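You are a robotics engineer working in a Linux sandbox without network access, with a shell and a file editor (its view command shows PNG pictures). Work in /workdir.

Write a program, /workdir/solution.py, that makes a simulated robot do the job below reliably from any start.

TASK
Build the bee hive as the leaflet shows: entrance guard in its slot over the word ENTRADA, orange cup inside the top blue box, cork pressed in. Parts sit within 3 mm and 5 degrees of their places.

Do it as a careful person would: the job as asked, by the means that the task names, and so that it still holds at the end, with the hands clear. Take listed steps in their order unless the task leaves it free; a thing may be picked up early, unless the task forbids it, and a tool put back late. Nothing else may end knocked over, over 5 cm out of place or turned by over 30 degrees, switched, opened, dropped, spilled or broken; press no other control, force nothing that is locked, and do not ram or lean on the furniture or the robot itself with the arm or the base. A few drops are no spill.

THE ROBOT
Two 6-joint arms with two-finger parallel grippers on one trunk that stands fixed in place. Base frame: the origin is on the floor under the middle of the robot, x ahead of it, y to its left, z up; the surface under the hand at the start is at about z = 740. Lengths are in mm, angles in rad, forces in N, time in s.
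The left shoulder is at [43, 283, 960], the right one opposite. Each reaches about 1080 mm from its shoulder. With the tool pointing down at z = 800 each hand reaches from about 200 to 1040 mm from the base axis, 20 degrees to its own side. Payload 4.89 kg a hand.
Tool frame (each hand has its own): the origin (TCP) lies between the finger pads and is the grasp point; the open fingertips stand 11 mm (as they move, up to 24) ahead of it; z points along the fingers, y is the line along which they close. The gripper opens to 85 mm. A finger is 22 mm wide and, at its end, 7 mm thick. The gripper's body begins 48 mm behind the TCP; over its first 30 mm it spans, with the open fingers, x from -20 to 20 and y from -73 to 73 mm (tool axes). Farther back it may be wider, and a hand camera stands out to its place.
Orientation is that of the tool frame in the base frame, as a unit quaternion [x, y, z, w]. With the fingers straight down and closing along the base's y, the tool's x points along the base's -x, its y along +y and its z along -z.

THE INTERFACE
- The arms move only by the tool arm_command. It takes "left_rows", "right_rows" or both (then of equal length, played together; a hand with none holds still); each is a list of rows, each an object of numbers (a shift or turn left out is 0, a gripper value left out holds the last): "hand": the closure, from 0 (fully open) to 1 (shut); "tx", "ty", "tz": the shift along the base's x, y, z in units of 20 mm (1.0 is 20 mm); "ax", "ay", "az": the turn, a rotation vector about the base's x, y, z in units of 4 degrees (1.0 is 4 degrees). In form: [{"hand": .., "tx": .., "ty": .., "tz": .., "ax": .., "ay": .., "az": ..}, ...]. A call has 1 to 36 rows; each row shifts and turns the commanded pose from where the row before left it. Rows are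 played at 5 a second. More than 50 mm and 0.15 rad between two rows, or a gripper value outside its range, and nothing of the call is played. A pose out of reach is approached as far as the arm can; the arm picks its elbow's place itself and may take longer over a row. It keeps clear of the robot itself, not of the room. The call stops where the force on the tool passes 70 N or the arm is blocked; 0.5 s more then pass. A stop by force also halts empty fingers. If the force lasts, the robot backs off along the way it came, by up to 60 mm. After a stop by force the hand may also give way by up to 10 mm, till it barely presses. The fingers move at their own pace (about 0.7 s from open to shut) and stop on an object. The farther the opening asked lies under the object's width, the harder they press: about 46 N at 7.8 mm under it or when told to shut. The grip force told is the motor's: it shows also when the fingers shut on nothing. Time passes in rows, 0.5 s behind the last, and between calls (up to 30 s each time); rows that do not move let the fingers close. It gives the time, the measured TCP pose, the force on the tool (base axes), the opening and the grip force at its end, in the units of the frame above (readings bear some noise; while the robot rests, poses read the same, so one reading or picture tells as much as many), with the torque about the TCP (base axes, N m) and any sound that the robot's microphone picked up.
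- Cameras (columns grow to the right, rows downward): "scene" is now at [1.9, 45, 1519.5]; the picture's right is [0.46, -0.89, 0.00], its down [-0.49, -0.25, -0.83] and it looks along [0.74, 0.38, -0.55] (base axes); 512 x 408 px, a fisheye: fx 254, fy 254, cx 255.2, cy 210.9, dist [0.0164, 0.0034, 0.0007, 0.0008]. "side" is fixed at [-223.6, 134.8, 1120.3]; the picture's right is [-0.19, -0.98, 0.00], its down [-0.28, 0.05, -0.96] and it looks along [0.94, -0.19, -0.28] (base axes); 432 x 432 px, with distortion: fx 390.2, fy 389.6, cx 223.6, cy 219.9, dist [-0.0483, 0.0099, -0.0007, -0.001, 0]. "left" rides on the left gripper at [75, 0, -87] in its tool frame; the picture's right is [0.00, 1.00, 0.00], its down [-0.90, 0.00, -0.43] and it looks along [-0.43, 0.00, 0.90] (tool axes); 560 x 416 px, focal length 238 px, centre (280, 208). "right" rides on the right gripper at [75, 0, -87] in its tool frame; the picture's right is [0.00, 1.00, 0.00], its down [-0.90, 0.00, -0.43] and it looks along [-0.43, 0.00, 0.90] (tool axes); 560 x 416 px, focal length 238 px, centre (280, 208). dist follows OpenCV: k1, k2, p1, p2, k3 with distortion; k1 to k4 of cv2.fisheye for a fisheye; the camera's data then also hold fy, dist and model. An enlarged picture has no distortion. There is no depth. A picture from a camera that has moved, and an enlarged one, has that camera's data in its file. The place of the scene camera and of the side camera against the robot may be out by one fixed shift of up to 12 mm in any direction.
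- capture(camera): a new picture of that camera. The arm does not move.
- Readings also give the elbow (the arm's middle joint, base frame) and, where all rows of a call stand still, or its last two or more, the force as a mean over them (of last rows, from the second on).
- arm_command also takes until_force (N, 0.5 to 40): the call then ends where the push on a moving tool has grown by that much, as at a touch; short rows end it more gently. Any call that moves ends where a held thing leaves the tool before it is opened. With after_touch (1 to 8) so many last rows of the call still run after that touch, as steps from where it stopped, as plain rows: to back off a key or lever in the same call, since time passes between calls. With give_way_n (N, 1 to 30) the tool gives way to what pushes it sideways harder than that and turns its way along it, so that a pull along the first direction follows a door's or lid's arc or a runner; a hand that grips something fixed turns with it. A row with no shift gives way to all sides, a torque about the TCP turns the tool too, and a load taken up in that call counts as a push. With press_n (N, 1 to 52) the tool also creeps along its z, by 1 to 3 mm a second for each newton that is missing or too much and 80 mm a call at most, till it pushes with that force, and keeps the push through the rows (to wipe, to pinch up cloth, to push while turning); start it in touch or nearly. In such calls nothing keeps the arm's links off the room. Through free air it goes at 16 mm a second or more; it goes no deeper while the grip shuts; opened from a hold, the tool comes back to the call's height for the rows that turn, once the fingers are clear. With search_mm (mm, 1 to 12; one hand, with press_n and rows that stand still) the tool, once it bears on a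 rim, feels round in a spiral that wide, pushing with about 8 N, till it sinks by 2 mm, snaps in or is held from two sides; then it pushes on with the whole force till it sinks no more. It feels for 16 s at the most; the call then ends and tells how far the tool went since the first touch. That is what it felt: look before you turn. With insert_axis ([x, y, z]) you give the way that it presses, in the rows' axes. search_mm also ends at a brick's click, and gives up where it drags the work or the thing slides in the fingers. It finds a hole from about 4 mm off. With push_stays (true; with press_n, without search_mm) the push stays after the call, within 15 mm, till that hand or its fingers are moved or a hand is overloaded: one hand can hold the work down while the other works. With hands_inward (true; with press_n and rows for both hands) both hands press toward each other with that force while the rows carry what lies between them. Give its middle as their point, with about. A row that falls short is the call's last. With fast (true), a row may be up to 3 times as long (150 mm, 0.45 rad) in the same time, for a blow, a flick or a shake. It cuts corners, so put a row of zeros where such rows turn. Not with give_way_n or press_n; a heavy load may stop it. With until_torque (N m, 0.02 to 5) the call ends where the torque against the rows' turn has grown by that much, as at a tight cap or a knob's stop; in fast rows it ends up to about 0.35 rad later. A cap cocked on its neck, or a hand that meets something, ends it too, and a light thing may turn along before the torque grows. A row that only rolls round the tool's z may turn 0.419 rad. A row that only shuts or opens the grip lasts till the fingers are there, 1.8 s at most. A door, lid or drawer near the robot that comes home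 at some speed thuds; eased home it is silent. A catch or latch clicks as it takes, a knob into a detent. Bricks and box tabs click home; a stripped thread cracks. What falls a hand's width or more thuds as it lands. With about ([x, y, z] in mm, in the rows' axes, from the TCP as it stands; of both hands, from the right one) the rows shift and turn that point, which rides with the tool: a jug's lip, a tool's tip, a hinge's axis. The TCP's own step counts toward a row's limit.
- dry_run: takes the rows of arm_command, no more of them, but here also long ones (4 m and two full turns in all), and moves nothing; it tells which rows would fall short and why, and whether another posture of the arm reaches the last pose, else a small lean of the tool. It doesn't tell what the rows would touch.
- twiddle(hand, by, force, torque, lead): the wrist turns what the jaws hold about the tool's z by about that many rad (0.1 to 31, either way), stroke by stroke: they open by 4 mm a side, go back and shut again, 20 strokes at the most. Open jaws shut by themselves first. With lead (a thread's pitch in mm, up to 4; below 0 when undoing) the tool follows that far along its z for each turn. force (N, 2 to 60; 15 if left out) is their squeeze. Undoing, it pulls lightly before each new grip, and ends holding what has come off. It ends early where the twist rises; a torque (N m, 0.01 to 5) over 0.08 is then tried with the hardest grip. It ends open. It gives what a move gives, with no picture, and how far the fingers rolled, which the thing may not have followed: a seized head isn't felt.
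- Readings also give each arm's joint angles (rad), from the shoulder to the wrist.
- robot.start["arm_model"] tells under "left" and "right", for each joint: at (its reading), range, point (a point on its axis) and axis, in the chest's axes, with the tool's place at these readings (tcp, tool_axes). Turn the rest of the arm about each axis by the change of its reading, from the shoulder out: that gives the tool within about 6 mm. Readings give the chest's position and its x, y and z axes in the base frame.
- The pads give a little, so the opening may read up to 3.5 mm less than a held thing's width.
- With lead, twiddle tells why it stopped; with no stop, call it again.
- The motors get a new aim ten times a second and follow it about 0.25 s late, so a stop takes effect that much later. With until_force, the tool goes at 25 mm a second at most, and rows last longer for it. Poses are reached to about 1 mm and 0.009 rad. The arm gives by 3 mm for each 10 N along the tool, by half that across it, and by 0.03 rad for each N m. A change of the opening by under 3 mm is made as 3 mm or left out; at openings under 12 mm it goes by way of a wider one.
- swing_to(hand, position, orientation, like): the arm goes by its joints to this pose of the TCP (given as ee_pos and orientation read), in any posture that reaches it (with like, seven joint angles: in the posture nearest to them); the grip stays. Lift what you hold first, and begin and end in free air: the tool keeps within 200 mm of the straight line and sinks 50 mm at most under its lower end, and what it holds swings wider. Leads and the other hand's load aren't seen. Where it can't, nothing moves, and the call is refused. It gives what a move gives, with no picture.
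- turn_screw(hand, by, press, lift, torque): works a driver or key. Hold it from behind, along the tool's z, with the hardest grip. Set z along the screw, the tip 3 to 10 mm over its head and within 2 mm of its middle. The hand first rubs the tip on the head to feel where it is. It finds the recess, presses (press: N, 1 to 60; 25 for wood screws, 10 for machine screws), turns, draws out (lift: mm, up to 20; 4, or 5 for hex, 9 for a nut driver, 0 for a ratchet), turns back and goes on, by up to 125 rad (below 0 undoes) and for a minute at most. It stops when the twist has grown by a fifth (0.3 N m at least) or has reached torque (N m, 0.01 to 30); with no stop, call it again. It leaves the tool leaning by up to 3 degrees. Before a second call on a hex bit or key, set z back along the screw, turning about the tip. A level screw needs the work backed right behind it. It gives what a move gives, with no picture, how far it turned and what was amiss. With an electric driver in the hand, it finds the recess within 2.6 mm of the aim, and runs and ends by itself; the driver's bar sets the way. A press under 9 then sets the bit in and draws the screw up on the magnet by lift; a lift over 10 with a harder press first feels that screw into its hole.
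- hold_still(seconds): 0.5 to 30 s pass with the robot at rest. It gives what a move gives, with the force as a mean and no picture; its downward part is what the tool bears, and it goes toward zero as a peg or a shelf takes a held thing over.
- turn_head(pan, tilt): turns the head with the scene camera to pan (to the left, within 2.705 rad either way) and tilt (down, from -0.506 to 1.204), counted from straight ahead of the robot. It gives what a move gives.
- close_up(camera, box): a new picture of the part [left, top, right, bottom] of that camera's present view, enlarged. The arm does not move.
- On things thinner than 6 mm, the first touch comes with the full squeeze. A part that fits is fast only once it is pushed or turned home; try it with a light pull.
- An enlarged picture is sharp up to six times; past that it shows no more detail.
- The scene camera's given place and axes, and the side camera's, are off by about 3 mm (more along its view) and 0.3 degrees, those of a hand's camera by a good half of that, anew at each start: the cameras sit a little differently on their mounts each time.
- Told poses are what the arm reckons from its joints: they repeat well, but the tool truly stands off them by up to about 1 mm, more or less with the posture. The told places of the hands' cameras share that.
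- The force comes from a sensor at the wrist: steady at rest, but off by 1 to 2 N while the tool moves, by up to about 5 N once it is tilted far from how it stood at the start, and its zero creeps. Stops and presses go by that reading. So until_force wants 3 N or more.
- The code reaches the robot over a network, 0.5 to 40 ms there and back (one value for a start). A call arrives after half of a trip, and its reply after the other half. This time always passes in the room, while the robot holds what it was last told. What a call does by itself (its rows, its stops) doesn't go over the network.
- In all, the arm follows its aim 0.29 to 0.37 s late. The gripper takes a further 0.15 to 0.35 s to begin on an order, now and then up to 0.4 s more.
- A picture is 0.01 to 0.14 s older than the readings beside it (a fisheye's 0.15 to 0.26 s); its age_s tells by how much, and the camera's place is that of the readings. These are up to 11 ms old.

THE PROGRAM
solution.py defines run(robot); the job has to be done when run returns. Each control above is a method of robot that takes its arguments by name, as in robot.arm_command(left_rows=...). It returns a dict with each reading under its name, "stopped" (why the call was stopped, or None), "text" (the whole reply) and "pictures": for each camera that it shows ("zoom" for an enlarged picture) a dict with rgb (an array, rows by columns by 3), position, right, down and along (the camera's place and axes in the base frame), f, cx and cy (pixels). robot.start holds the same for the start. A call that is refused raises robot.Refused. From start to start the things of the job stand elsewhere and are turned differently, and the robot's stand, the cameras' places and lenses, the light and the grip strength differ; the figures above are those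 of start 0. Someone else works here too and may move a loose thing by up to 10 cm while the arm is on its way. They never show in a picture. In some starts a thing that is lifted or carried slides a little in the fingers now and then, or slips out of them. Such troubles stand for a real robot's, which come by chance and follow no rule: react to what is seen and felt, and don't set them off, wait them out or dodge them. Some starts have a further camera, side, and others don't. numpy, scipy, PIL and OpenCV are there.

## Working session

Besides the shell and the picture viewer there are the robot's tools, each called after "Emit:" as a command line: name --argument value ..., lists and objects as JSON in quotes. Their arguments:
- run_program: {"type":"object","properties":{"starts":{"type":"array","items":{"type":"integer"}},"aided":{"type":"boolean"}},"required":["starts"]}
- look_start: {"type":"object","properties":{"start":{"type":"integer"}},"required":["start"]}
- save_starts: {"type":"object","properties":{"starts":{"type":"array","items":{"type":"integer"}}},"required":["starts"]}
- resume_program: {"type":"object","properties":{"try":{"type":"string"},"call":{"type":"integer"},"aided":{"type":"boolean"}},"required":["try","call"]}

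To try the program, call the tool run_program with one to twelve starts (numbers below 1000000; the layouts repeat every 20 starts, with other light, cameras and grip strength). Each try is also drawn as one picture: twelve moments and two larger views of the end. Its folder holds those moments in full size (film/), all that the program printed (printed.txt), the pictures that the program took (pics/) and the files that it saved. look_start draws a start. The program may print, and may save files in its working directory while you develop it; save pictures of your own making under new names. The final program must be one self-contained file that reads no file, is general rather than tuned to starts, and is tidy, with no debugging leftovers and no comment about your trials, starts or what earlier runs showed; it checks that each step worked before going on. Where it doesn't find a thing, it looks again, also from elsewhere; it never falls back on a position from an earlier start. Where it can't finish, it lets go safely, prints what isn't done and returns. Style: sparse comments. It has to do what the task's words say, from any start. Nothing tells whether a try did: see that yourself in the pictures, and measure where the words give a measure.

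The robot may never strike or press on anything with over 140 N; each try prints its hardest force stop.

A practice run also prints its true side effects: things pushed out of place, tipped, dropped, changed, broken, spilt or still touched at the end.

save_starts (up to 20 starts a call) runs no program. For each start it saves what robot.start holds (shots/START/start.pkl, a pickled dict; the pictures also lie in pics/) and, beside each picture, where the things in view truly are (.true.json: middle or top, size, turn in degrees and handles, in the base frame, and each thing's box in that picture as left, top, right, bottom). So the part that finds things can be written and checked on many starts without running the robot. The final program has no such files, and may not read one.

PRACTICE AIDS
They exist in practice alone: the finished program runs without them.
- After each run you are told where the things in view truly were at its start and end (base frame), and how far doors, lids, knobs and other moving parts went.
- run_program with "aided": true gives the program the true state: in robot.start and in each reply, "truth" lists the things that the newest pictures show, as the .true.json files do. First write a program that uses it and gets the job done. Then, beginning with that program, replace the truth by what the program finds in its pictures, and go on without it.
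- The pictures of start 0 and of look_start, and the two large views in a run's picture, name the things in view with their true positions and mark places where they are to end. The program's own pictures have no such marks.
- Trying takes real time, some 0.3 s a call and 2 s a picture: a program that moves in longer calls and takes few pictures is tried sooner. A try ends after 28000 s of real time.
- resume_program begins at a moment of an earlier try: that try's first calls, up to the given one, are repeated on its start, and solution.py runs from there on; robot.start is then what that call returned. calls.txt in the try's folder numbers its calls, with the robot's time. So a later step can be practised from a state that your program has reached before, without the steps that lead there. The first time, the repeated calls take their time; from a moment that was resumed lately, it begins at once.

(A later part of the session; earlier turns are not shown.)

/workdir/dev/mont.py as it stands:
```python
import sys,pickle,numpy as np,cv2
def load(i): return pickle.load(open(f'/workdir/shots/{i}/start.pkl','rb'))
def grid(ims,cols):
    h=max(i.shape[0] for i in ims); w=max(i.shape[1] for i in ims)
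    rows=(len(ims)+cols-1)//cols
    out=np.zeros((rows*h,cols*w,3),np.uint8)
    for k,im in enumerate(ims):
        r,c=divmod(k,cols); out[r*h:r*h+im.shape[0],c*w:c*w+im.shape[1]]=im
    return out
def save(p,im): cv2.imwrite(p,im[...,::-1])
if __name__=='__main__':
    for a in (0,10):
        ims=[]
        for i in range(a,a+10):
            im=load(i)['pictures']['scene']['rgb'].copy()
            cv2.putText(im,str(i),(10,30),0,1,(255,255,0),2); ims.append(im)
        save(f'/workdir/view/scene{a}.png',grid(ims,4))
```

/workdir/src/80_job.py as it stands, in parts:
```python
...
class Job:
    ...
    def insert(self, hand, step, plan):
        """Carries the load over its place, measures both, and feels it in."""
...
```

```bash
cd /workdir && cat runs/010_start24/trace.txt | cut -c1-200 | tail -n +11
```

```text
c10 24s #1 calibrate left [[835.3, -139.9, 737.1] yaw -90.0 tilt 0.0 e0.94 c0.86 s0.99 m76] d[1.2, -9.6, -10.7] w[-0.0, 0.0, 0.3]
c12 24s #2 calibrate left [[835.6, -139.3, 738.2] yaw -90.0 tilt 0.0 e0.97 c0.89 s0.95 m69] d[0.3, 0.6, 1.1] w[0.0, 0.0, -0.0]
c14 24s #3 calibrate left [[836.4, -140.0, 738.3] yaw -90.1 tilt 0.0 e0.94 c0.88 s0.99 m68] d[0.8, -0.7, 0.1] w[-0.0, -0.0, -0.1]
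c16 24s #4 calibrate left [[834.2, -140.1, 738.0] yaw -90.0 tilt 0.0 e0.98 c0.89 s0.95 m76] d[-2.2, -0.1, -0.3] w[0.0, -0.0, 0.1]
c16 24s camera left [-1.13, 1.21, -1.61] [-0.03, 0.06, 0.03] [834.97, -140.11, 739.89, -89.99] cost 4.96
c19 25s #5 calibrate right [[836.3, -142.2, 739.3] yaw -90.1 tilt 0.0 e0.99 c0.88 s1.00 m86] d[1.4, -2.1, -0.6] w[-0.0, -0.0, -0.1]
c21 25s #6 calibrate right [[836.0, -142.0, 738.9] yaw -90.0 tilt 0.0 e0.94 c0.87 s0.95 m67] d[-0.3, 0.3, -0.4] w[0.0, -0.0, 0.0]
c23 25s #7 calibrate right [[835.0, -141.0, 739.1] yaw -90.0 tilt 0.0 e0.93 c0.88 s0.98 m68] d[-1.1, 1.0, 0.3] w[-0.0, -0.0, 0.0]
c25 26s #8 calibrate right [[837.2, -141.5, 739.1] yaw -90.0 tilt 0.0 e0.89 c0.92 s1.00 m63] d[2.2, -0.6, -0.1] w[0.0, -0.0, 0.0]
c25 26s camera right [0.69, 0.9, -0.5] [0.01, 0.07, 0.02] [836.19, -140.96, 739.96, -90.02] cost 1.29
c25 27s plan guard [left cost 0.2 later 2.093534287381087 drop 0.0 place lean 0 cam 90 at [674.0, 293.0, 741.0]] from [767.0, 239.0, 741.0] lean 0
c29 27s #9 spot guard [[764.1, 234.9, 740.0] yaw 57.7 tilt 38.0 e1.00 c0.85 s1.00 m36] d[-2.6, -4.2, -1.2] w[-0.0, -0.0, -0.8]
c29 27s #10 spot parts block [[884.7, 155.2, 739.7] yaw -89.9 tilt 0.0 e1.00 c0.64 s0.82 m33] d[-4.0, -2.7, -0.3] w[-0.0, 0.0, -0.1]
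c29 27s #11 spot cup [[705.1, 151.9, 739.2] yaw -0.0 tilt 0.0 e0.95 c0.89 s1.00 m36] d[-8.9, -4.3, -0.8] w[-0.0, 0.0, -0.0]
c32 27s #12 between guard [[764.6, 234.7, 739.8] yaw 57.6 tilt 38.0 e1.00 c0.82 s1.00 m36] d[0.5, -0.2, -0.2] w[-0.0, -0.0, -0.2]
c33 27s grip 40.00 17.70 [0.1, -0.1, 0.4]
c35 27s #13 held guard [[765.0, 234.8, 759.7] yaw 57.6 tilt 38.9 e0.97 c0.79 s0.96 m33] d[-0.3, 0.1, 0.6] w[0.1, 0.9, -0.0]
c38 27s #14 spot parts block [[884.7, 155.6, 739.8] yaw -90.0 tilt 0.0 e0.98 c0.85 s0.85 m33] d[-0.0, 0.5, 0.1] w[-0.0, 0.0, -0.0]
c38 27s #15 spot cup [[705.6, 151.3, 738.6] yaw 0.1 tilt 0.0 e0.88 c0.61 s0.99 m30] d[0.5, -0.5, -0.6] w[-0.0, -0.0, 0.2]
c39 27s #16 held guard [[674.1, 293.0, 813.0] yaw 0.1 tilt 37.7 e0.98 c0.78 s0.96 m33] d[-0.0, 0.0, 0.1] w[-0.0, -0.4, 0.0]
c41 27s STOP left stopped in row 9 (left hand): the force on the tool changed by as much as was asked; the commanded pose now lies on the row's line, as far along as th [-0.9, -0.2, 0.5]
c41 27s lower [0.45, -0.22, -1.5] [-0.9, -0.2, 0.5] [0.04, -0.16, 0.02]
c43 28s plan cup [right cost 0.3 later None drop 0.0 place lean 0 cam -135 at [836.0, -141.0, 896.0]] from [706.0, 151.0, 739.0] lean 0
c43 28s plan cork [right cost 0.4 later None drop 0.0 place lean 0 cam -135 at [836.0, -141.0, 938.0]] from [668.0, -167.0, 740.0] lean 0
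c43 28s plan yellow box [left cost 0.7 later None drop 0.0 place lean 12 cam 180 at [836.0, -141.0, 764.0]] from [918.0, 36.0, 740.0] lean 12
c46 28s #17 spot yellow box [[915.8, 34.6, 739.4] yaw -90.6 tilt 0.0 e0.92 c0.99 s0.94 m86 r17] d[-2.0, -1.7, -0.6] w[-0.0, 0.0, 0.2]
c46 28s #18 spot parts block [[884.5, 155.0, 740.2] yaw -90.0 tilt 0.0 e1.00 c0.74 s1.00 m41] d[-0.2, -0.7, 0.4] w[0.0, 0.0, -0.0]
c49 28s #19 between yellow box [[916.0, 34.5, 739.5] yaw -90.6 tilt 0.0 e0.89 c0.99 s0.82 m67 r20] d[0.1, -0.1, 0.1] w[-0.0, -0.0, 0.0]
c50 28s grip 16.80 30.50 [-2.0, 0.2, 2.1]
c52 28s #20 held yellow box [[915.7, 34.7, 759.0] yaw -90.7 tilt 0.2 e0.93 c0.92 s0.83 m69 r22] d[-0.0, 0.0, 0.1] w[-0.0, -0.0, 0.1]
c55 29s #21 fixed base [[834.6, -139.8, 740.3] yaw -90.0 tilt 0.1 e0.94 c0.82 s0.74 m60] d[-1.6, 1.2, 0.4] w[-0.0, -0.1, -0.0]
c59 29s #22 held yellow box [[833.9, -140.0, 777.2] yaw -89.8 tilt 0.1 e0.94 c0.93 s0.83 m75 r24] d[0.0, 0.0, 0.1] w[-0.1, -0.1, 0.0]
c61 29s STOP left stopped in row 12 (left hand): the force on the tool changed by as much as was asked; the commanded pose now lies on the row's line, as far along as t [-1.2, -0.5, 2.3]
c61 29s lower [0.1, -0.86, 0.28] [-1.2, -0.5, 2.3] [0.21, 0.18, 0.06]
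c64 29s #23 check yellow box [[834.5, -140.8, 764.3] yaw -90.0 tilt 0.1 e0.92 c0.99 s0.93 m85 r19] d[1.0, -0.0, -0.0] w[-0.0, -0.1, 0.1]
c64 29s plan guard [right cost 2.1 later None drop 13.0 place lean 10 cam -180 at [770.0, -141.0, 776.0]] from [674.0, 293.0, 741.0] lean 28
c68 29s #24 spot guard [[675.8, 299.0, 744.9] yaw 0.4 tilt 47.7 e0.96 c0.68 s1.00 m43] d[1.9, 3.0, 1.1] w[9.7, 0.6, 0.4]
c71 30s #25 between guard [[674.9, 294.7, 746.8] yaw 3.1 tilt 47.7 e0.59 c0.21 s1.00 m-99] d[-0.1, -4.2, 1.9] w[0.0, 0.0, 2.6]
c72 30s plan guard [right cost 2.4 later None drop 14.0 place lean 19 cam -180 at [770.0, -141.0, 776.0]] from [676.0, 299.0, 745.0] lean 29
c75 30s #26 spot guard [[675.8, 298.7, 745.2] yaw 0.3 tilt 47.7 e0.95 c0.73 s1.00 m42] d[-0.0, -0.3, 0.3] w[-0.0, -0.0, -0.1]
c78 30s #27 between guard [[674.5, 294.2, 747.1] yaw 4.0 tilt 47.6 e0.46 c0.18 s1.00 m-99] d[-0.2, -4.4, 1.9] w[-0.0, 0.0, 3.7]
c79 30s plan guard [right cost 2.4 later None drop 14.0 place lean 19 cam -180 at [770.0, -141.0, 776.0]] from [676.0, 299.0, 745.0] lean 29
c82 30s #28 spot guard [[675.7, 298.5, 745.3] yaw 0.3 tilt 47.8 e0.95 c0.74 s1.00 m42] d[-0.1, -0.2, 0.0] w[0.1, -0.0, -0.0]
c85 30s #29 between guard [[674.4, 294.9, 746.8] yaw 4.0 tilt 47.7 e0.46 c0.18 s1.00 m-99] d[-0.2, -3.6, 1.5] w[-0.0, -0.0, 3.7]
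c86 30s plan guard [right cost 2.4 later None drop 14.0 place lean 19 cam -180 at [770.0, -141.0, 776.0]] from [676.0, 299.0, 745.0] lean 29
c89 30s #30 spot guard [[676.0, 298.2, 745.5] yaw 0.1 tilt 47.7 e0.96 c0.74 s1.00 m43] d[0.3, -0.3, 0.2] w[-0.0, -0.0, -0.2]
c92 30s #31 between guard [[674.4, 294.6, 746.6] yaw 3.9 tilt 47.7 e0.48 c0.19 s1.00 m-99] d[-0.5, -3.6, 1.1] w[-0.0, 0.0, 3.8]
c93 30s plan guard [right cost 2.4 later None drop 14.0 place lean 19 cam -180 at [770.0, -141.0, 776.0]] from [676.0, 298.0, 745.0] lean 29
c96 30s #32 spot guard [[675.5, 298.7, 745.5] yaw 0.3 tilt 47.8 e0.93 c0.72 s1.00 m41] d[-0.4, 0.4, -0.0] w[0.0, -0.0, 0.2]
c99 30s #33 between guard [[674.4, 293.9, 747.2] yaw 3.9 tilt 47.7 e0.48 c0.19 s1.00 m-99] d[-0.0, -4.7, 1.7] w[-0.0, 0.0, 3.6]
c100 31s plan guard [right cost 2.4 later None drop 14.0 place lean 19 cam -180 at [770.0, -141.0, 776.0]] from [675.0, 299.0, 745.0] lean 29
c103 31s #34 spot guard [[675.8, 298.8, 745.2] yaw 0.0 tilt 47.8 e0.94 c0.71 s1.00 m43] d[0.2, 0.1, -0.3] w[0.0, -0.0, -0.3]
c106 31s #35 between guard [[674.5, 294.7, 747.1] yaw 4.0 tilt 47.8 e0.44 c0.18 s1.00 m-99] d[-0.1, -4.0, 1.9] w[-0.0, 0.0, 3.9]
c107 31s plan guard [right cost 2.4 later None drop 14.0 place lean 19 cam -180 at [770.0, -141.0, 776.0]] from [676.0, 299.0, 745.0] lean 29
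c110 31s #36 spot guard [[675.8, 299.2, 745.1] yaw 0.2 tilt 47.9 e0.95 c0.72 s1.00 m42] d[0.1, 0.4, -0.1] w[0.1, -0.0, 0.2]
c113 31s #37 between guard [[674.1, 295.1, 747.1] yaw 4.2 tilt 47.8 e0.47 c0.18 s1.00 m-99] d[-0.6, -4.0, 1.9] w[-0.0, -0.0, 4.0]
c114 31s plan guard [right cost 2.4 later None drop 14.0 place lean 19 cam -180 at [770.0, -141.0, 776.0]] from [676.0, 299.0, 745.0] lean 29
c117 31s #38 spot guard [[675.3, 298.6, 745.4] yaw 1.0 tilt 47.8 e0.94 c0.73 s1.00 m42] d[-0.3, -0.5, 0.3] w[-0.0, -0.0, 0.7]
c120 31s #39 between guard [[674.4, 295.0, 747.1] yaw 4.4 tilt 47.8 e0.42 c0.18 s1.00 m-99] d[0.1, -3.6, 1.7] w[-0.0, 0.0, 3.4]
c121 31s plan guard [right cost 2.4 later None drop 14.0 place lean 19 cam -180 at [770.0, -141.0, 776.0]] from [675.0, 299.0, 745.0] lean 29
c124 31s #40 spot guard [[676.0, 298.6, 745.5] yaw 0.5 tilt 47.8 e0.94 c0.73 s1.00 m43] d[0.6, -0.1, 0.1] w[-0.0, -0.0, -0.5]
c127 31s #41 between guard [[674.6, 294.8, 747.3] yaw 4.2 tilt 47.8 e0.44 c0.18 s1.00 m-99] d[-0.3, -3.7, 1.8] w[-0.0, 0.0, 3.7]
c128 31s plan guard [right cost 2.4 later None drop 14.0 place lean 19 cam -180 at [770.0, -141.0, 776.0]] from [676.0, 299.0, 746.0] lean 29
c131 31s #42 spot guard [[675.7, 298.6, 745.6] yaw 0.1 tilt 47.8 e0.95 c0.72 s1.00 m43] d[-0.4, -0.0, 0.0] w[0.0, -0.0, -0.4]
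c134 32s #43 between guard [[674.3, 294.3, 747.1] yaw 4.1 tilt 47.8 e0.48 c0.19 s1.00 m-99] d[-0.2, -4.2, 1.5] w[-0.0, 0.0, 4.0]
c135 32s plan guard [right cost 2.4 later None drop 14.0 place lean 19 cam -180 at [770.0, -141.0, 776.0]] from [676.0, 299.0, 746.0] lean 29
c138 32s #44 spot guard [[675.7, 298.9, 745.4] yaw 0.1 tilt 47.9 e0.94 c0.71 s1.00 m43] d[0.0, 0.3, -0.2] w[0.0, 0.0, -0.0]
c141 32s #45 between guard [[674.4, 295.2, 747.0] yaw 4.0 tilt 47.8 e0.43 c0.19 s1.00 m-99] d[-0.2, -3.6, 1.6] w[-0.0, 0.0, 3.9]
c142 32s plan guard [right cost 2.4 later None drop 14.0 place lean 19 cam -180 at [770.0, -141.0, 776.0]] from [676.0, 299.0, 745.0] lean 29
c145 32s #46 spot guard [[675.7, 298.5, 745.4] yaw 0.1 tilt 47.9 e0.90 c0.68 s1.00 m26] d[-0.0, -0.4, -0.0] w[0.0, -0.0, 0.1]
c148 32s #47 between guard [[674.3, 295.0, 746.9] yaw 3.9 tilt 47.8 e0.44 c0.18 s1.00 m-99] d[-0.3, -3.4, 1.5] w[-0.0, 0.0, 3.8]
c149 32s plan guard [right cost 2.4 later None drop 14.0 place lean 19 cam -180 at [770.0, -141.0, 776.0]] from [676.0, 298.0, 745.0] lean 29
c152 32s #48 spot guard [[675.5, 298.3, 745.6] yaw 0.2 tilt 47.8 e0.93 c0.74 s1.00 m41] d[-0.1, -0.2, 0.2] w[-0.0, -0.0, 0.1]
c155 32s #49 between guard [[674.6, 294.8, 746.8] yaw 3.7 tilt 47.8 e0.46 c0.18 s1.00 m-99] d[0.1, -3.4, 1.2] w[-0.0, 0.0, 3.5]
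c156 32s plan guard [right cost 2.4 later None drop 14.0 place lean 19 cam -180 at [770.0, -141.0, 776.0]] from [676.0, 298.0, 746.0] lean 29
c159 32s #50 spot guard [[675.8, 298.4, 745.6] yaw -0.2 tilt 47.8 e0.93 c0.73 s1.00 m40] d[0.2, 0.1, 0.0] w[0.0, -0.0, -0.4]
c162 32s #51 between guard [[674.5, 295.1, 747.0] yaw 3.8 tilt 47.8 e0.45 c0.18 s1.00 m-99] d[-0.2, -3.2, 1.4] w[-0.0, 0.0, 4.0]
c163 33s plan guard [right cost 2.4 later None drop 14.0 place lean 19 cam -180 at [770.0, -141.0, 776.0]] from [676.0, 298.0, 746.0] lean 29
c166 33s #52 spot guard [[675.9, 298.6, 745.5] yaw -0.0 tilt 47.8 e0.95 c0.74 s1.00 m42] d[0.1, 0.2, -0.2] w[0.0, -0.0, 0.2]
c169 33s #53 between guard [[674.5, 294.2, 747.2] yaw 3.9 tilt 47.8 e0.47 c0.18 s1.00 m-99] d[-0.3, -4.3, 1.7] w[-0.0, 0.0, 3.9]
c170 33s plan guard [right cost 2.4 later None drop 14.0 place lean 19 cam -180 at [770.0, -141.0, 776.0]] from [676.0, 299.0, 745.0] lean 29
c173 33s #54 spot guard [[675.8, 298.8, 745.5] yaw -0.2 tilt 47.9 e0.95 c0.75 s1.00 m43] d[-0.2, 0.3, -0.0] w[0.0, -0.0, -0.2]
c176 33s #55 between guard [[674.4, 295.0, 747.0] yaw 3.8 tilt 47.9 e0.46 c0.18 s1.00 m-99] d[-0.2, -3.8, 1.5] w[-0.0, 0.0, 4.1]
c177 33s plan guard [right cost 2.4 later None drop 14.0 place lean 19 cam -180 at [770.0, -141.0, 776.0]] from [676.0, 299.0, 745.0] lean 29
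c180 33s #56 spot guard [[675.6, 298.7, 745.4] yaw 0.6 tilt 47.9 e0.95 c0.72 s1.00 m44] d[0.0, -0.1, -0.0] w[-0.0, -0.0, 0.9]
c183 33s #57 between guard [[674.3, 295.2, 746.8] yaw 4.1 tilt 47.8 e0.46 c0.18 s1.00 m-99] d[-0.3, -3.5, 1.4] w[-0.0, 0.0, 3.5]
c184 33s plan guard [right cost 2.4 later None drop 14.0 place lean 19 cam -180 at [770.0, -141.0, 776.0]] from [676.0, 299.0, 745.0] lean 29
c187 33s #58 spot guard [[675.9, 299.1, 745.5] yaw 0.1 tilt 47.9 e0.92 c0.74 s1.00 m40] d[0.2, 0.3, 0.1] w[0.0, -0.0, -0.5]
c190 33s #59 between guard [[674.2, 295.0, 747.2] yaw 4.3 tilt 47.9 e0.44 c0.19 s1.00 m-99] d[-0.5, -4.0, 1.7] w[-0.0, -0.0, 4.2]
c191 33s plan guard [right cost 2.4 later None drop 14.0 place lean 19 cam -180 at [770.0, -141.0, 776.0]] from [676.0, 299.0, 745.0] lean 29
c194 34s #60 spot guard [[675.6, 298.8, 745.6] yaw 0.4 tilt 47.9 e0.93 c0.69 s1.00 m41] d[-0.3, -0.2, 0.1] w[-0.0, -0.0, 0.2]
c197 34s #61 between guard [[674.5, 294.7, 747.0] yaw 4.3 tilt 47.9 e0.47 c0.18 s1.00 m-99] d[-0.0, -4.1, 1.4] w[-0.0, 0.0, 3.9]
c198 34s plan guard [right cost 2.4 later None drop 14.0 place lean 19 cam -180 at [770.0, -141.0, 776.0]] from [676.0, 299.0, 746.0] lean 29
c201 34s #62 spot guard [[675.7, 298.8, 745.6] yaw -0.0 tilt 47.9 e0.92 c0.69 s1.00 m41] d[0.0, -0.0, -0.0] w[0.0, 0.0, -0.4]
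c204 34s #63 between guard [[674.5, 294.7, 747.0] yaw 3.8 tilt 47.9 e0.46 c0.18 s1.00 m-99] d[-0.1, -4.1, 1.4] w[-0.0, 0.0, 3.9]
c205 34s plan guard [right cost 2.4 later None drop 14.0 place lean 19 cam -180 at [770.0, -141.0, 776.0]] from [676.0, 299.0, 746.0] lean 29
c208 34s #64 spot guard [[675.6, 298.2, 745.8] yaw 0.4 tilt 47.9 e0.94 c0.73 s1.00 m42] d[0.0, -0.6, 0.3] w[-0.0, -0.0, 0.4]
c211 34s #65 between guard [[674.2, 295.1, 747.1] yaw 4.0 tilt 47.9 e0.48 c0.19 s1.00 m-99] d[-0.4, -3.1, 1.2] w[-0.0, 0.0, 3.7]
c212 34s plan guard [right cost 2.4 later None drop 14.0 place lean 19 cam -180 at [770.0, -141.0, 776.0]] from [676.0, 298.0, 746.0] lean 29
c215 34s #66 spot guard [[675.7, 298.5, 745.6] yaw 0.1 tilt 47.9 e0.90 c0.70 s1.00 m27] d[0.1, 0.3, -0.2] w[0.0, -0.0, -0.2]
c218 34s #67 between guard [[674.3, 294.9, 747.2] yaw 4.1 tilt 47.9 e0.45 c0.19 s1.00 m-99] d[-0.4, -3.6, 1.6] w[-0.0, 0.0, 3.9]
c219 34s plan guard [right cost 2.4 later None drop 14.0 place lean 19 cam -180 at [770.0, -141.0, 776.0]] from [676.0, 299.0, 746.0] lean 29
c222 34s #68 spot guard [[675.7, 298.5, 745.7] yaw 0.1 tilt 47.9 e0.95 c0.74 s1.00 m43] d[-0.0, -0.0, 0.1] w[-0.0, -0.0, -0.1]
c225 35s #69 between guard [[676.0, 294.9, 746.9] yaw 0.1 tilt 47.8 e0.36 c0.19 s1.00 m-99] d[0.3, -3.6, 1.2] w[-0.0, -0.0, 0.0]
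c226 35s plan guard [right cost 2.4 later None drop 14.0 place lean 19 cam -180 at [770.0, -141.0, 776.0]] from [676.0, 299.0, 746.0] lean 29
c229 35s #70 spot guard [[676.2, 299.1, 745.3] yaw 0.0 tilt 47.9 e0.96 c0.75 s1.00 m43] d[0.5, 0.6, -0.4] w[0.0, -0.0, -0.0]
c232 35s #71 between guard [[674.6, 295.1, 746.7] yaw 3.7 tilt 47.9 e0.48 c0.18 s1.00 m-99] d[-0.6, -4.0, 1.3] w[-0.0, 0.0, 3.7]
c233 35s plan guard [right cost 2.4 later None drop 14.0 place lean 19 cam -180 at [770.0, -141.0, 776.0]] from [676.0, 299.0, 745.0] lean 29
c236 35s #72 spot guard [[675.8, 299.2, 745.2] yaw -0.2 tilt 48.0 e0.94 c0.75 s1.00 m41] d[-0.5, 0.0, -0.1] w[0.0, -0.0, -0.2]
c239 35s #73 between guard [[674.6, 295.3, 747.0] yaw 3.8 tilt 47.9 e0.48 c0.18 s1.00 m-99] d[-0.1, -3.8, 1.8] w[-0.0, 0.0, 4.0]
c240 35s plan guard [right cost 2.5 later None drop 14.0 place lean 19 cam -180 at [770.0, -141.0, 776.0]] from [676.0, 299.0, 745.0] lean 29
c243 35s #74 spot guard [[675.7, 298.5, 745.7] yaw 0.7 tilt 47.9 e0.96 c0.73 s1.00 m44] d[0.1, -0.6, 0.5] w[-0.0, -0.0, 0.8]
c246 35s #75 between guard [[674.4, 295.2, 746.6] yaw 4.2 tilt 47.9 e0.39 c0.18 s1.00 m-99] d[-0.3, -3.3, 1.0] w[-0.0, 0.0, 3.5]
c247 35s plan guard [right cost 2.5 later None drop 14.0 place lean 19 cam -180 at [770.0, -141.0, 776.0]] from [676.0, 299.0, 746.0] lean 29
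c250 35s #76 spot guard [[675.9, 298.8, 745.4] yaw 0.0 tilt 48.0 e0.94 c0.74 s1.00 m41] d[-0.0, 0.3, -0.3] w[0.0, 0.0, -0.7]
c253 35s #77 between guard [[674.5, 295.1, 746.8] yaw 4.1 tilt 47.9 e0.45 c0.19 s1.00 m-99] d[-0.2, -3.7, 1.4] w[-0.0, 0.0, 4.0]
c254 36s plan guard [right cost 2.5 later None drop 14.0 place lean 19 cam -180 at [770.0, -141.0, 776.0]] from [676.0, 299.0, 745.0] lean 29
c257 36s #78 spot guard [[675.9, 299.3, 745.4] yaw -0.0 tilt 48.0 e0.95 c0.75 s1.00 m42] d[0.0, 0.5, -0.1] w[0.0, -0.0, -0.0]
c260 36s #79 between guard [[674.3, 295.4, 746.8] yaw 4.2 tilt 48.0 e0.44 c0.19 s1.00 m-99] d[-0.4, -3.8, 1.4] w[-0.0, 0.0, 4.2]
c261 36s plan guard [right cost 2.5 later None drop 14.0 place lean 19 cam -180 at [770.0, -141.0, 776.0]] from [676.0, 299.0, 745.0] lean 29
c264 36s #80 spot guard [[675.9, 298.7, 745.3] yaw 0.1 tilt 48.0 e0.96 c0.72 s1.00 m44] d[0.0, -0.6, -0.0] w[-0.1, 0.0, 0.1]
c267 36s #81 between guard [[674.6, 295.0, 746.9] yaw 3.7 tilt 47.9 e0.43 c0.18 s1.00 m-99] d[-0.2, -3.7, 1.6] w[-0.0, 0.0, 3.7]
c268 36s plan guard [right cost 2.5 later None drop 14.0 place lean 19 cam -180 at [770.0, -141.0, 776.0]] from [676.0, 299.0, 745.0] lean 29
c271 36s #82 spot guard [[675.6, 299.4, 745.2] yaw 0.1 tilt 48.0 e0.95 c0.74 s1.00 m42] d[-0.2, 0.7, -0.1] w[0.0, 0.0, -0.0]
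c274 36s #83 between guard [[674.5, 294.4, 747.4] yaw 3.9 tilt 47.9 e0.48 c0.18 s1.00 m-99] d[-0.1, -4.9, 2.2] w[-0.0, 0.0, 3.8]
c275 36s plan guard [right cost 2.5 later None drop 14.0 place lean 19 cam -180 at [770.0, -141.0, 776.0]] from [676.0, 299.0, 745.0] lean 29
c278 36s #84 spot guard [[676.1, 298.2, 745.7] yaw 0.1 tilt 47.9 e0.95 c0.72 s1.00 m43] d[0.5, -1.2, 0.5] w[-0.1, -0.0, -0.0]
c281 36s #85 between guard [[674.6, 294.7, 747.3] yaw 3.9 tilt 47.9 e0.49 c0.18 s1.00 m-99] d[-0.4, -3.5, 1.6] w[-0.0, 0.0, 3.8]
c282 36s plan guard [right cost 2.4 later None drop 14.0 place lean 19 cam -180 at [770.0, -141.0, 776.0]] from [676.0, 298.0, 746.0] lean 29
c285 36s #86 spot guard [[675.6, 298.7, 745.7] yaw 0.3 tilt 48.0 e0.95 c0.73 s1.00 m42] d[-0.4, 0.5, -0.1] w[0.1, -0.0, 0.2]
c288 36s #87 between guard [[674.4, 295.0, 747.5] yaw 4.1 tilt 48.0 e0.45 c0.18 s1.00 m-99] d[-0.1, -3.6, 1.8] w[-0.0, 0.0, 3.9]
c289 37s plan guard [right cost 2.5 later None drop 14.0 place lean 19 cam -180 at [770.0, -141.0, 776.0]] from [676.0, 299.0, 746.0] lean 29
c292 37s #88 spot guard [[675.8, 298.7, 745.5] yaw 0.1 tilt 48.0 e0.94 c0.72 s1.00 m43] d[0.1, -0.0, -0.1] w[0.0, 0.0, -0.1]
c295 37s #89 between guard [[674.2, 295.6, 746.9] yaw 4.1 tilt 48.0 e0.45 c0.18 s1.00 m-99] d[-0.4, -3.0, 1.4] w[-0.0, 0.0, 4.0]
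c296 37s plan guard [right cost 2.5 later None drop 14.0 place lean 19 cam -180 at [770.0, -141.0, 776.0]] from [676.0, 299.0, 746.0] lean 29
c299 37s #90 spot guard [[676.0, 299.2, 745.4] yaw -0.1 tilt 48.1 e0.95 c0.74 s1.00 m42] d[0.1, 0.5, -0.1] w[0.1, -0.0, -0.2]
c302 37s #91 between guard [[674.5, 294.9, 747.3] yaw 3.9 tilt 48.0 e0.45 c0.18 s1.00 m-99] d[-0.3, -4.3, 1.9] w[-0.0, 0.0, 4.0]
c303 37s plan guard [right cost 2.5 later None drop 14.0 place lean 19 cam -180 at [770.0, -141.0, 776.0]] from [676.0, 299.0, 745.0] lean 29
c306 37s #92 spot guard [[676.0, 298.7, 745.4] yaw -0.1 tilt 48.1 e0.93 c0.71 s1.00 m32] d[-0.0, -0.5, 0.0] w[-0.0, -0.0, -0.0]
c309 37s #93 between guard [[674.3, 295.4, 746.7] yaw 3.8 tilt 48.0 e0.46 c0.19 s1.00 m-99] d[-0.5, -3.3, 1.3] w[-0.0, 0.0, 3.9]
c310 37s plan guard [right cost 2.5 later None drop 14.0 place lean 19 cam -180 at [770.0, -141.0, 776.0]] from [676.0, 299.0, 745.0] lean 29
c313 37s #94 spot guard [[675.8, 299.7, 745.2] yaw 0.1 tilt 48.2 e0.94 c0.71 s1.00 m41] d[-0.1, 0.9, -0.3] w[0.1, -0.0, 0.2]
c316 37s #95 between guard [[677.0, 296.8, 746.6] yaw -2.1 tilt 48.1 e0.41 c0.18 s1.00 m-99] d[0.5, -2.9, 1.4] w[-0.0, -0.0, -2.2]
c317 37s plan guard [right cost 2.5 later None drop 14.0 place lean 19 cam -180 at [770.0, -141.0, 776.0]] from [676.0, 300.0, 745.0] lean 29
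c320 37s #96 spot guard [[676.0, 299.2, 745.3] yaw -0.3 tilt 48.2 e0.92 c0.71 s1.00 m30] d[0.1, -0.5, 0.1] w[-0.0, -0.0, -0.3]
c323 37s #97 between guard [[674.2, 295.3, 747.1] yaw 4.0 tilt 48.1 e0.44 c0.18 s1.00 m-99] d[-0.6, -3.9, 1.8] w[-0.0, 0.0, 4.2]
c324 38s plan guard [right cost 2.5 later None drop 14.0 place lean 19 cam -180 at [770.0, -141.0, 776.0]] from [676.0, 299.0, 745.0] lean 29
c327 38s #98 spot guard [[676.1, 299.2, 745.4] yaw 0.0 tilt 48.2 e0.94 c0.72 s1.00 m43] d[0.1, -0.0, 0.1] w[0.0, -0.0, 0.3]
c330 38s #99 between guard [[676.1, 297.7, 746.3] yaw -0.1 tilt 48.1 e0.39 c0.18 s1.00 m-99] d[-0.0, -1.5, 0.9] w[-0.0, -0.0, -0.1]
c331 38s plan guard [right cost 2.5 later None drop 14.0 place lean 19 cam -180 at [770.0, -141.0, 776.0]] from [676.0, 299.0, 745.0] lean 29
c334 38s #100 spot guard [[675.5, 298.7, 745.6] yaw 0.1 tilt 48.2 e0.94 c0.76 s1.00 m42] d[-0.6, -0.5, 0.3] w[-0.0, -0.0, 0.1]
c337 38s #101 between guard [[674.5, 295.2, 747.3] yaw 4.1 tilt 48.1 e0.44 c0.19 s1.00 m-99] d[0.1, -3.4, 1.7] w[-0.0, 0.0, 3.9]
c338 38s plan guard [right cost 2.5 later None drop 14.0 place lean 19 cam -180 at [770.0, -141.0, 776.0]] from [676.0, 299.0, 746.0] lean 29
c341 38s #102 spot guard [[675.9, 298.4, 745.8] yaw -0.0 tilt 48.1 e0.92 c0.70 s1.00 m27] d[0.3, -0.2, 0.2] w[-0.0, -0.0, -0.2]
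c344 38s #103 between guard [[674.6, 295.4, 747.2] yaw 2.7 tilt 48.1 e0.39 c0.18 s1.00 m-99] d[-0.4, -3.0, 1.4] w[-0.0, 0.0, 2.7]
c345 38s plan guard [right cost 2.5 later None drop 14.0 place lean 19 cam -180 at [770.0, -141.0, 776.0]] from [676.0, 298.0, 746.0] lean 29
c348 38s #104 spot guard [[676.0, 298.8, 745.5] yaw -0.0 tilt 48.2 e0.94 c0.72 s1.00 m42] d[0.1, 0.4, -0.3] w[0.1, -0.0, -0.0]
c351 38s #105 between guard [[674.5, 294.8, 747.4] yaw 4.3 tilt 48.2 e0.44 c0.18 s1.00 m-99] d[-0.2, -3.9, 1.8] w[-0.0, 0.0, 4.3]
c352 38s plan guard [right cost 2.5 later None drop 14.0 place lean 19 cam -180 at [770.0, -141.0, 776.0]] from [676.0, 299.0, 746.0] lean 29
c355 38s #106 spot guard [[675.5, 298.9, 745.6] yaw 0.6 tilt 48.2 e0.95 c0.72 s1.00 m44] d[-0.3, 0.1, 0.1] w[-0.0, 0.0, 0.6]
c358 38s #107 between guard [[674.3, 295.3, 746.8] yaw 4.3 tilt 48.1 e0.46 c0.19 s1.00 m-99] d[-0.2, -3.6, 1.2] w[-0.0, 0.0, 3.7]
```

```bash
cd /workdir && python3 - <<'E'
import cv2,sys
sys.path.insert(0,'dev')
from mont import grid
d='runs/010_start24/'
a=cv2.imread(d+'f024.jpg'); 
ims=[a,cv2.resize(a[110:240,200:375],None,fx=3.2,fy=3.2,interpolation=cv2.INTER_CUBIC),cv2.imread(d+'f025.jpg'),cv2.imread(d+'f012.jpg'),cv2.imread(d+'f013.jpg'),cv2.imread(d+'f021.jpg')]
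cv2.imwrite('view/a.png',grid(ims,3))
E
```

```text
(no output)
```

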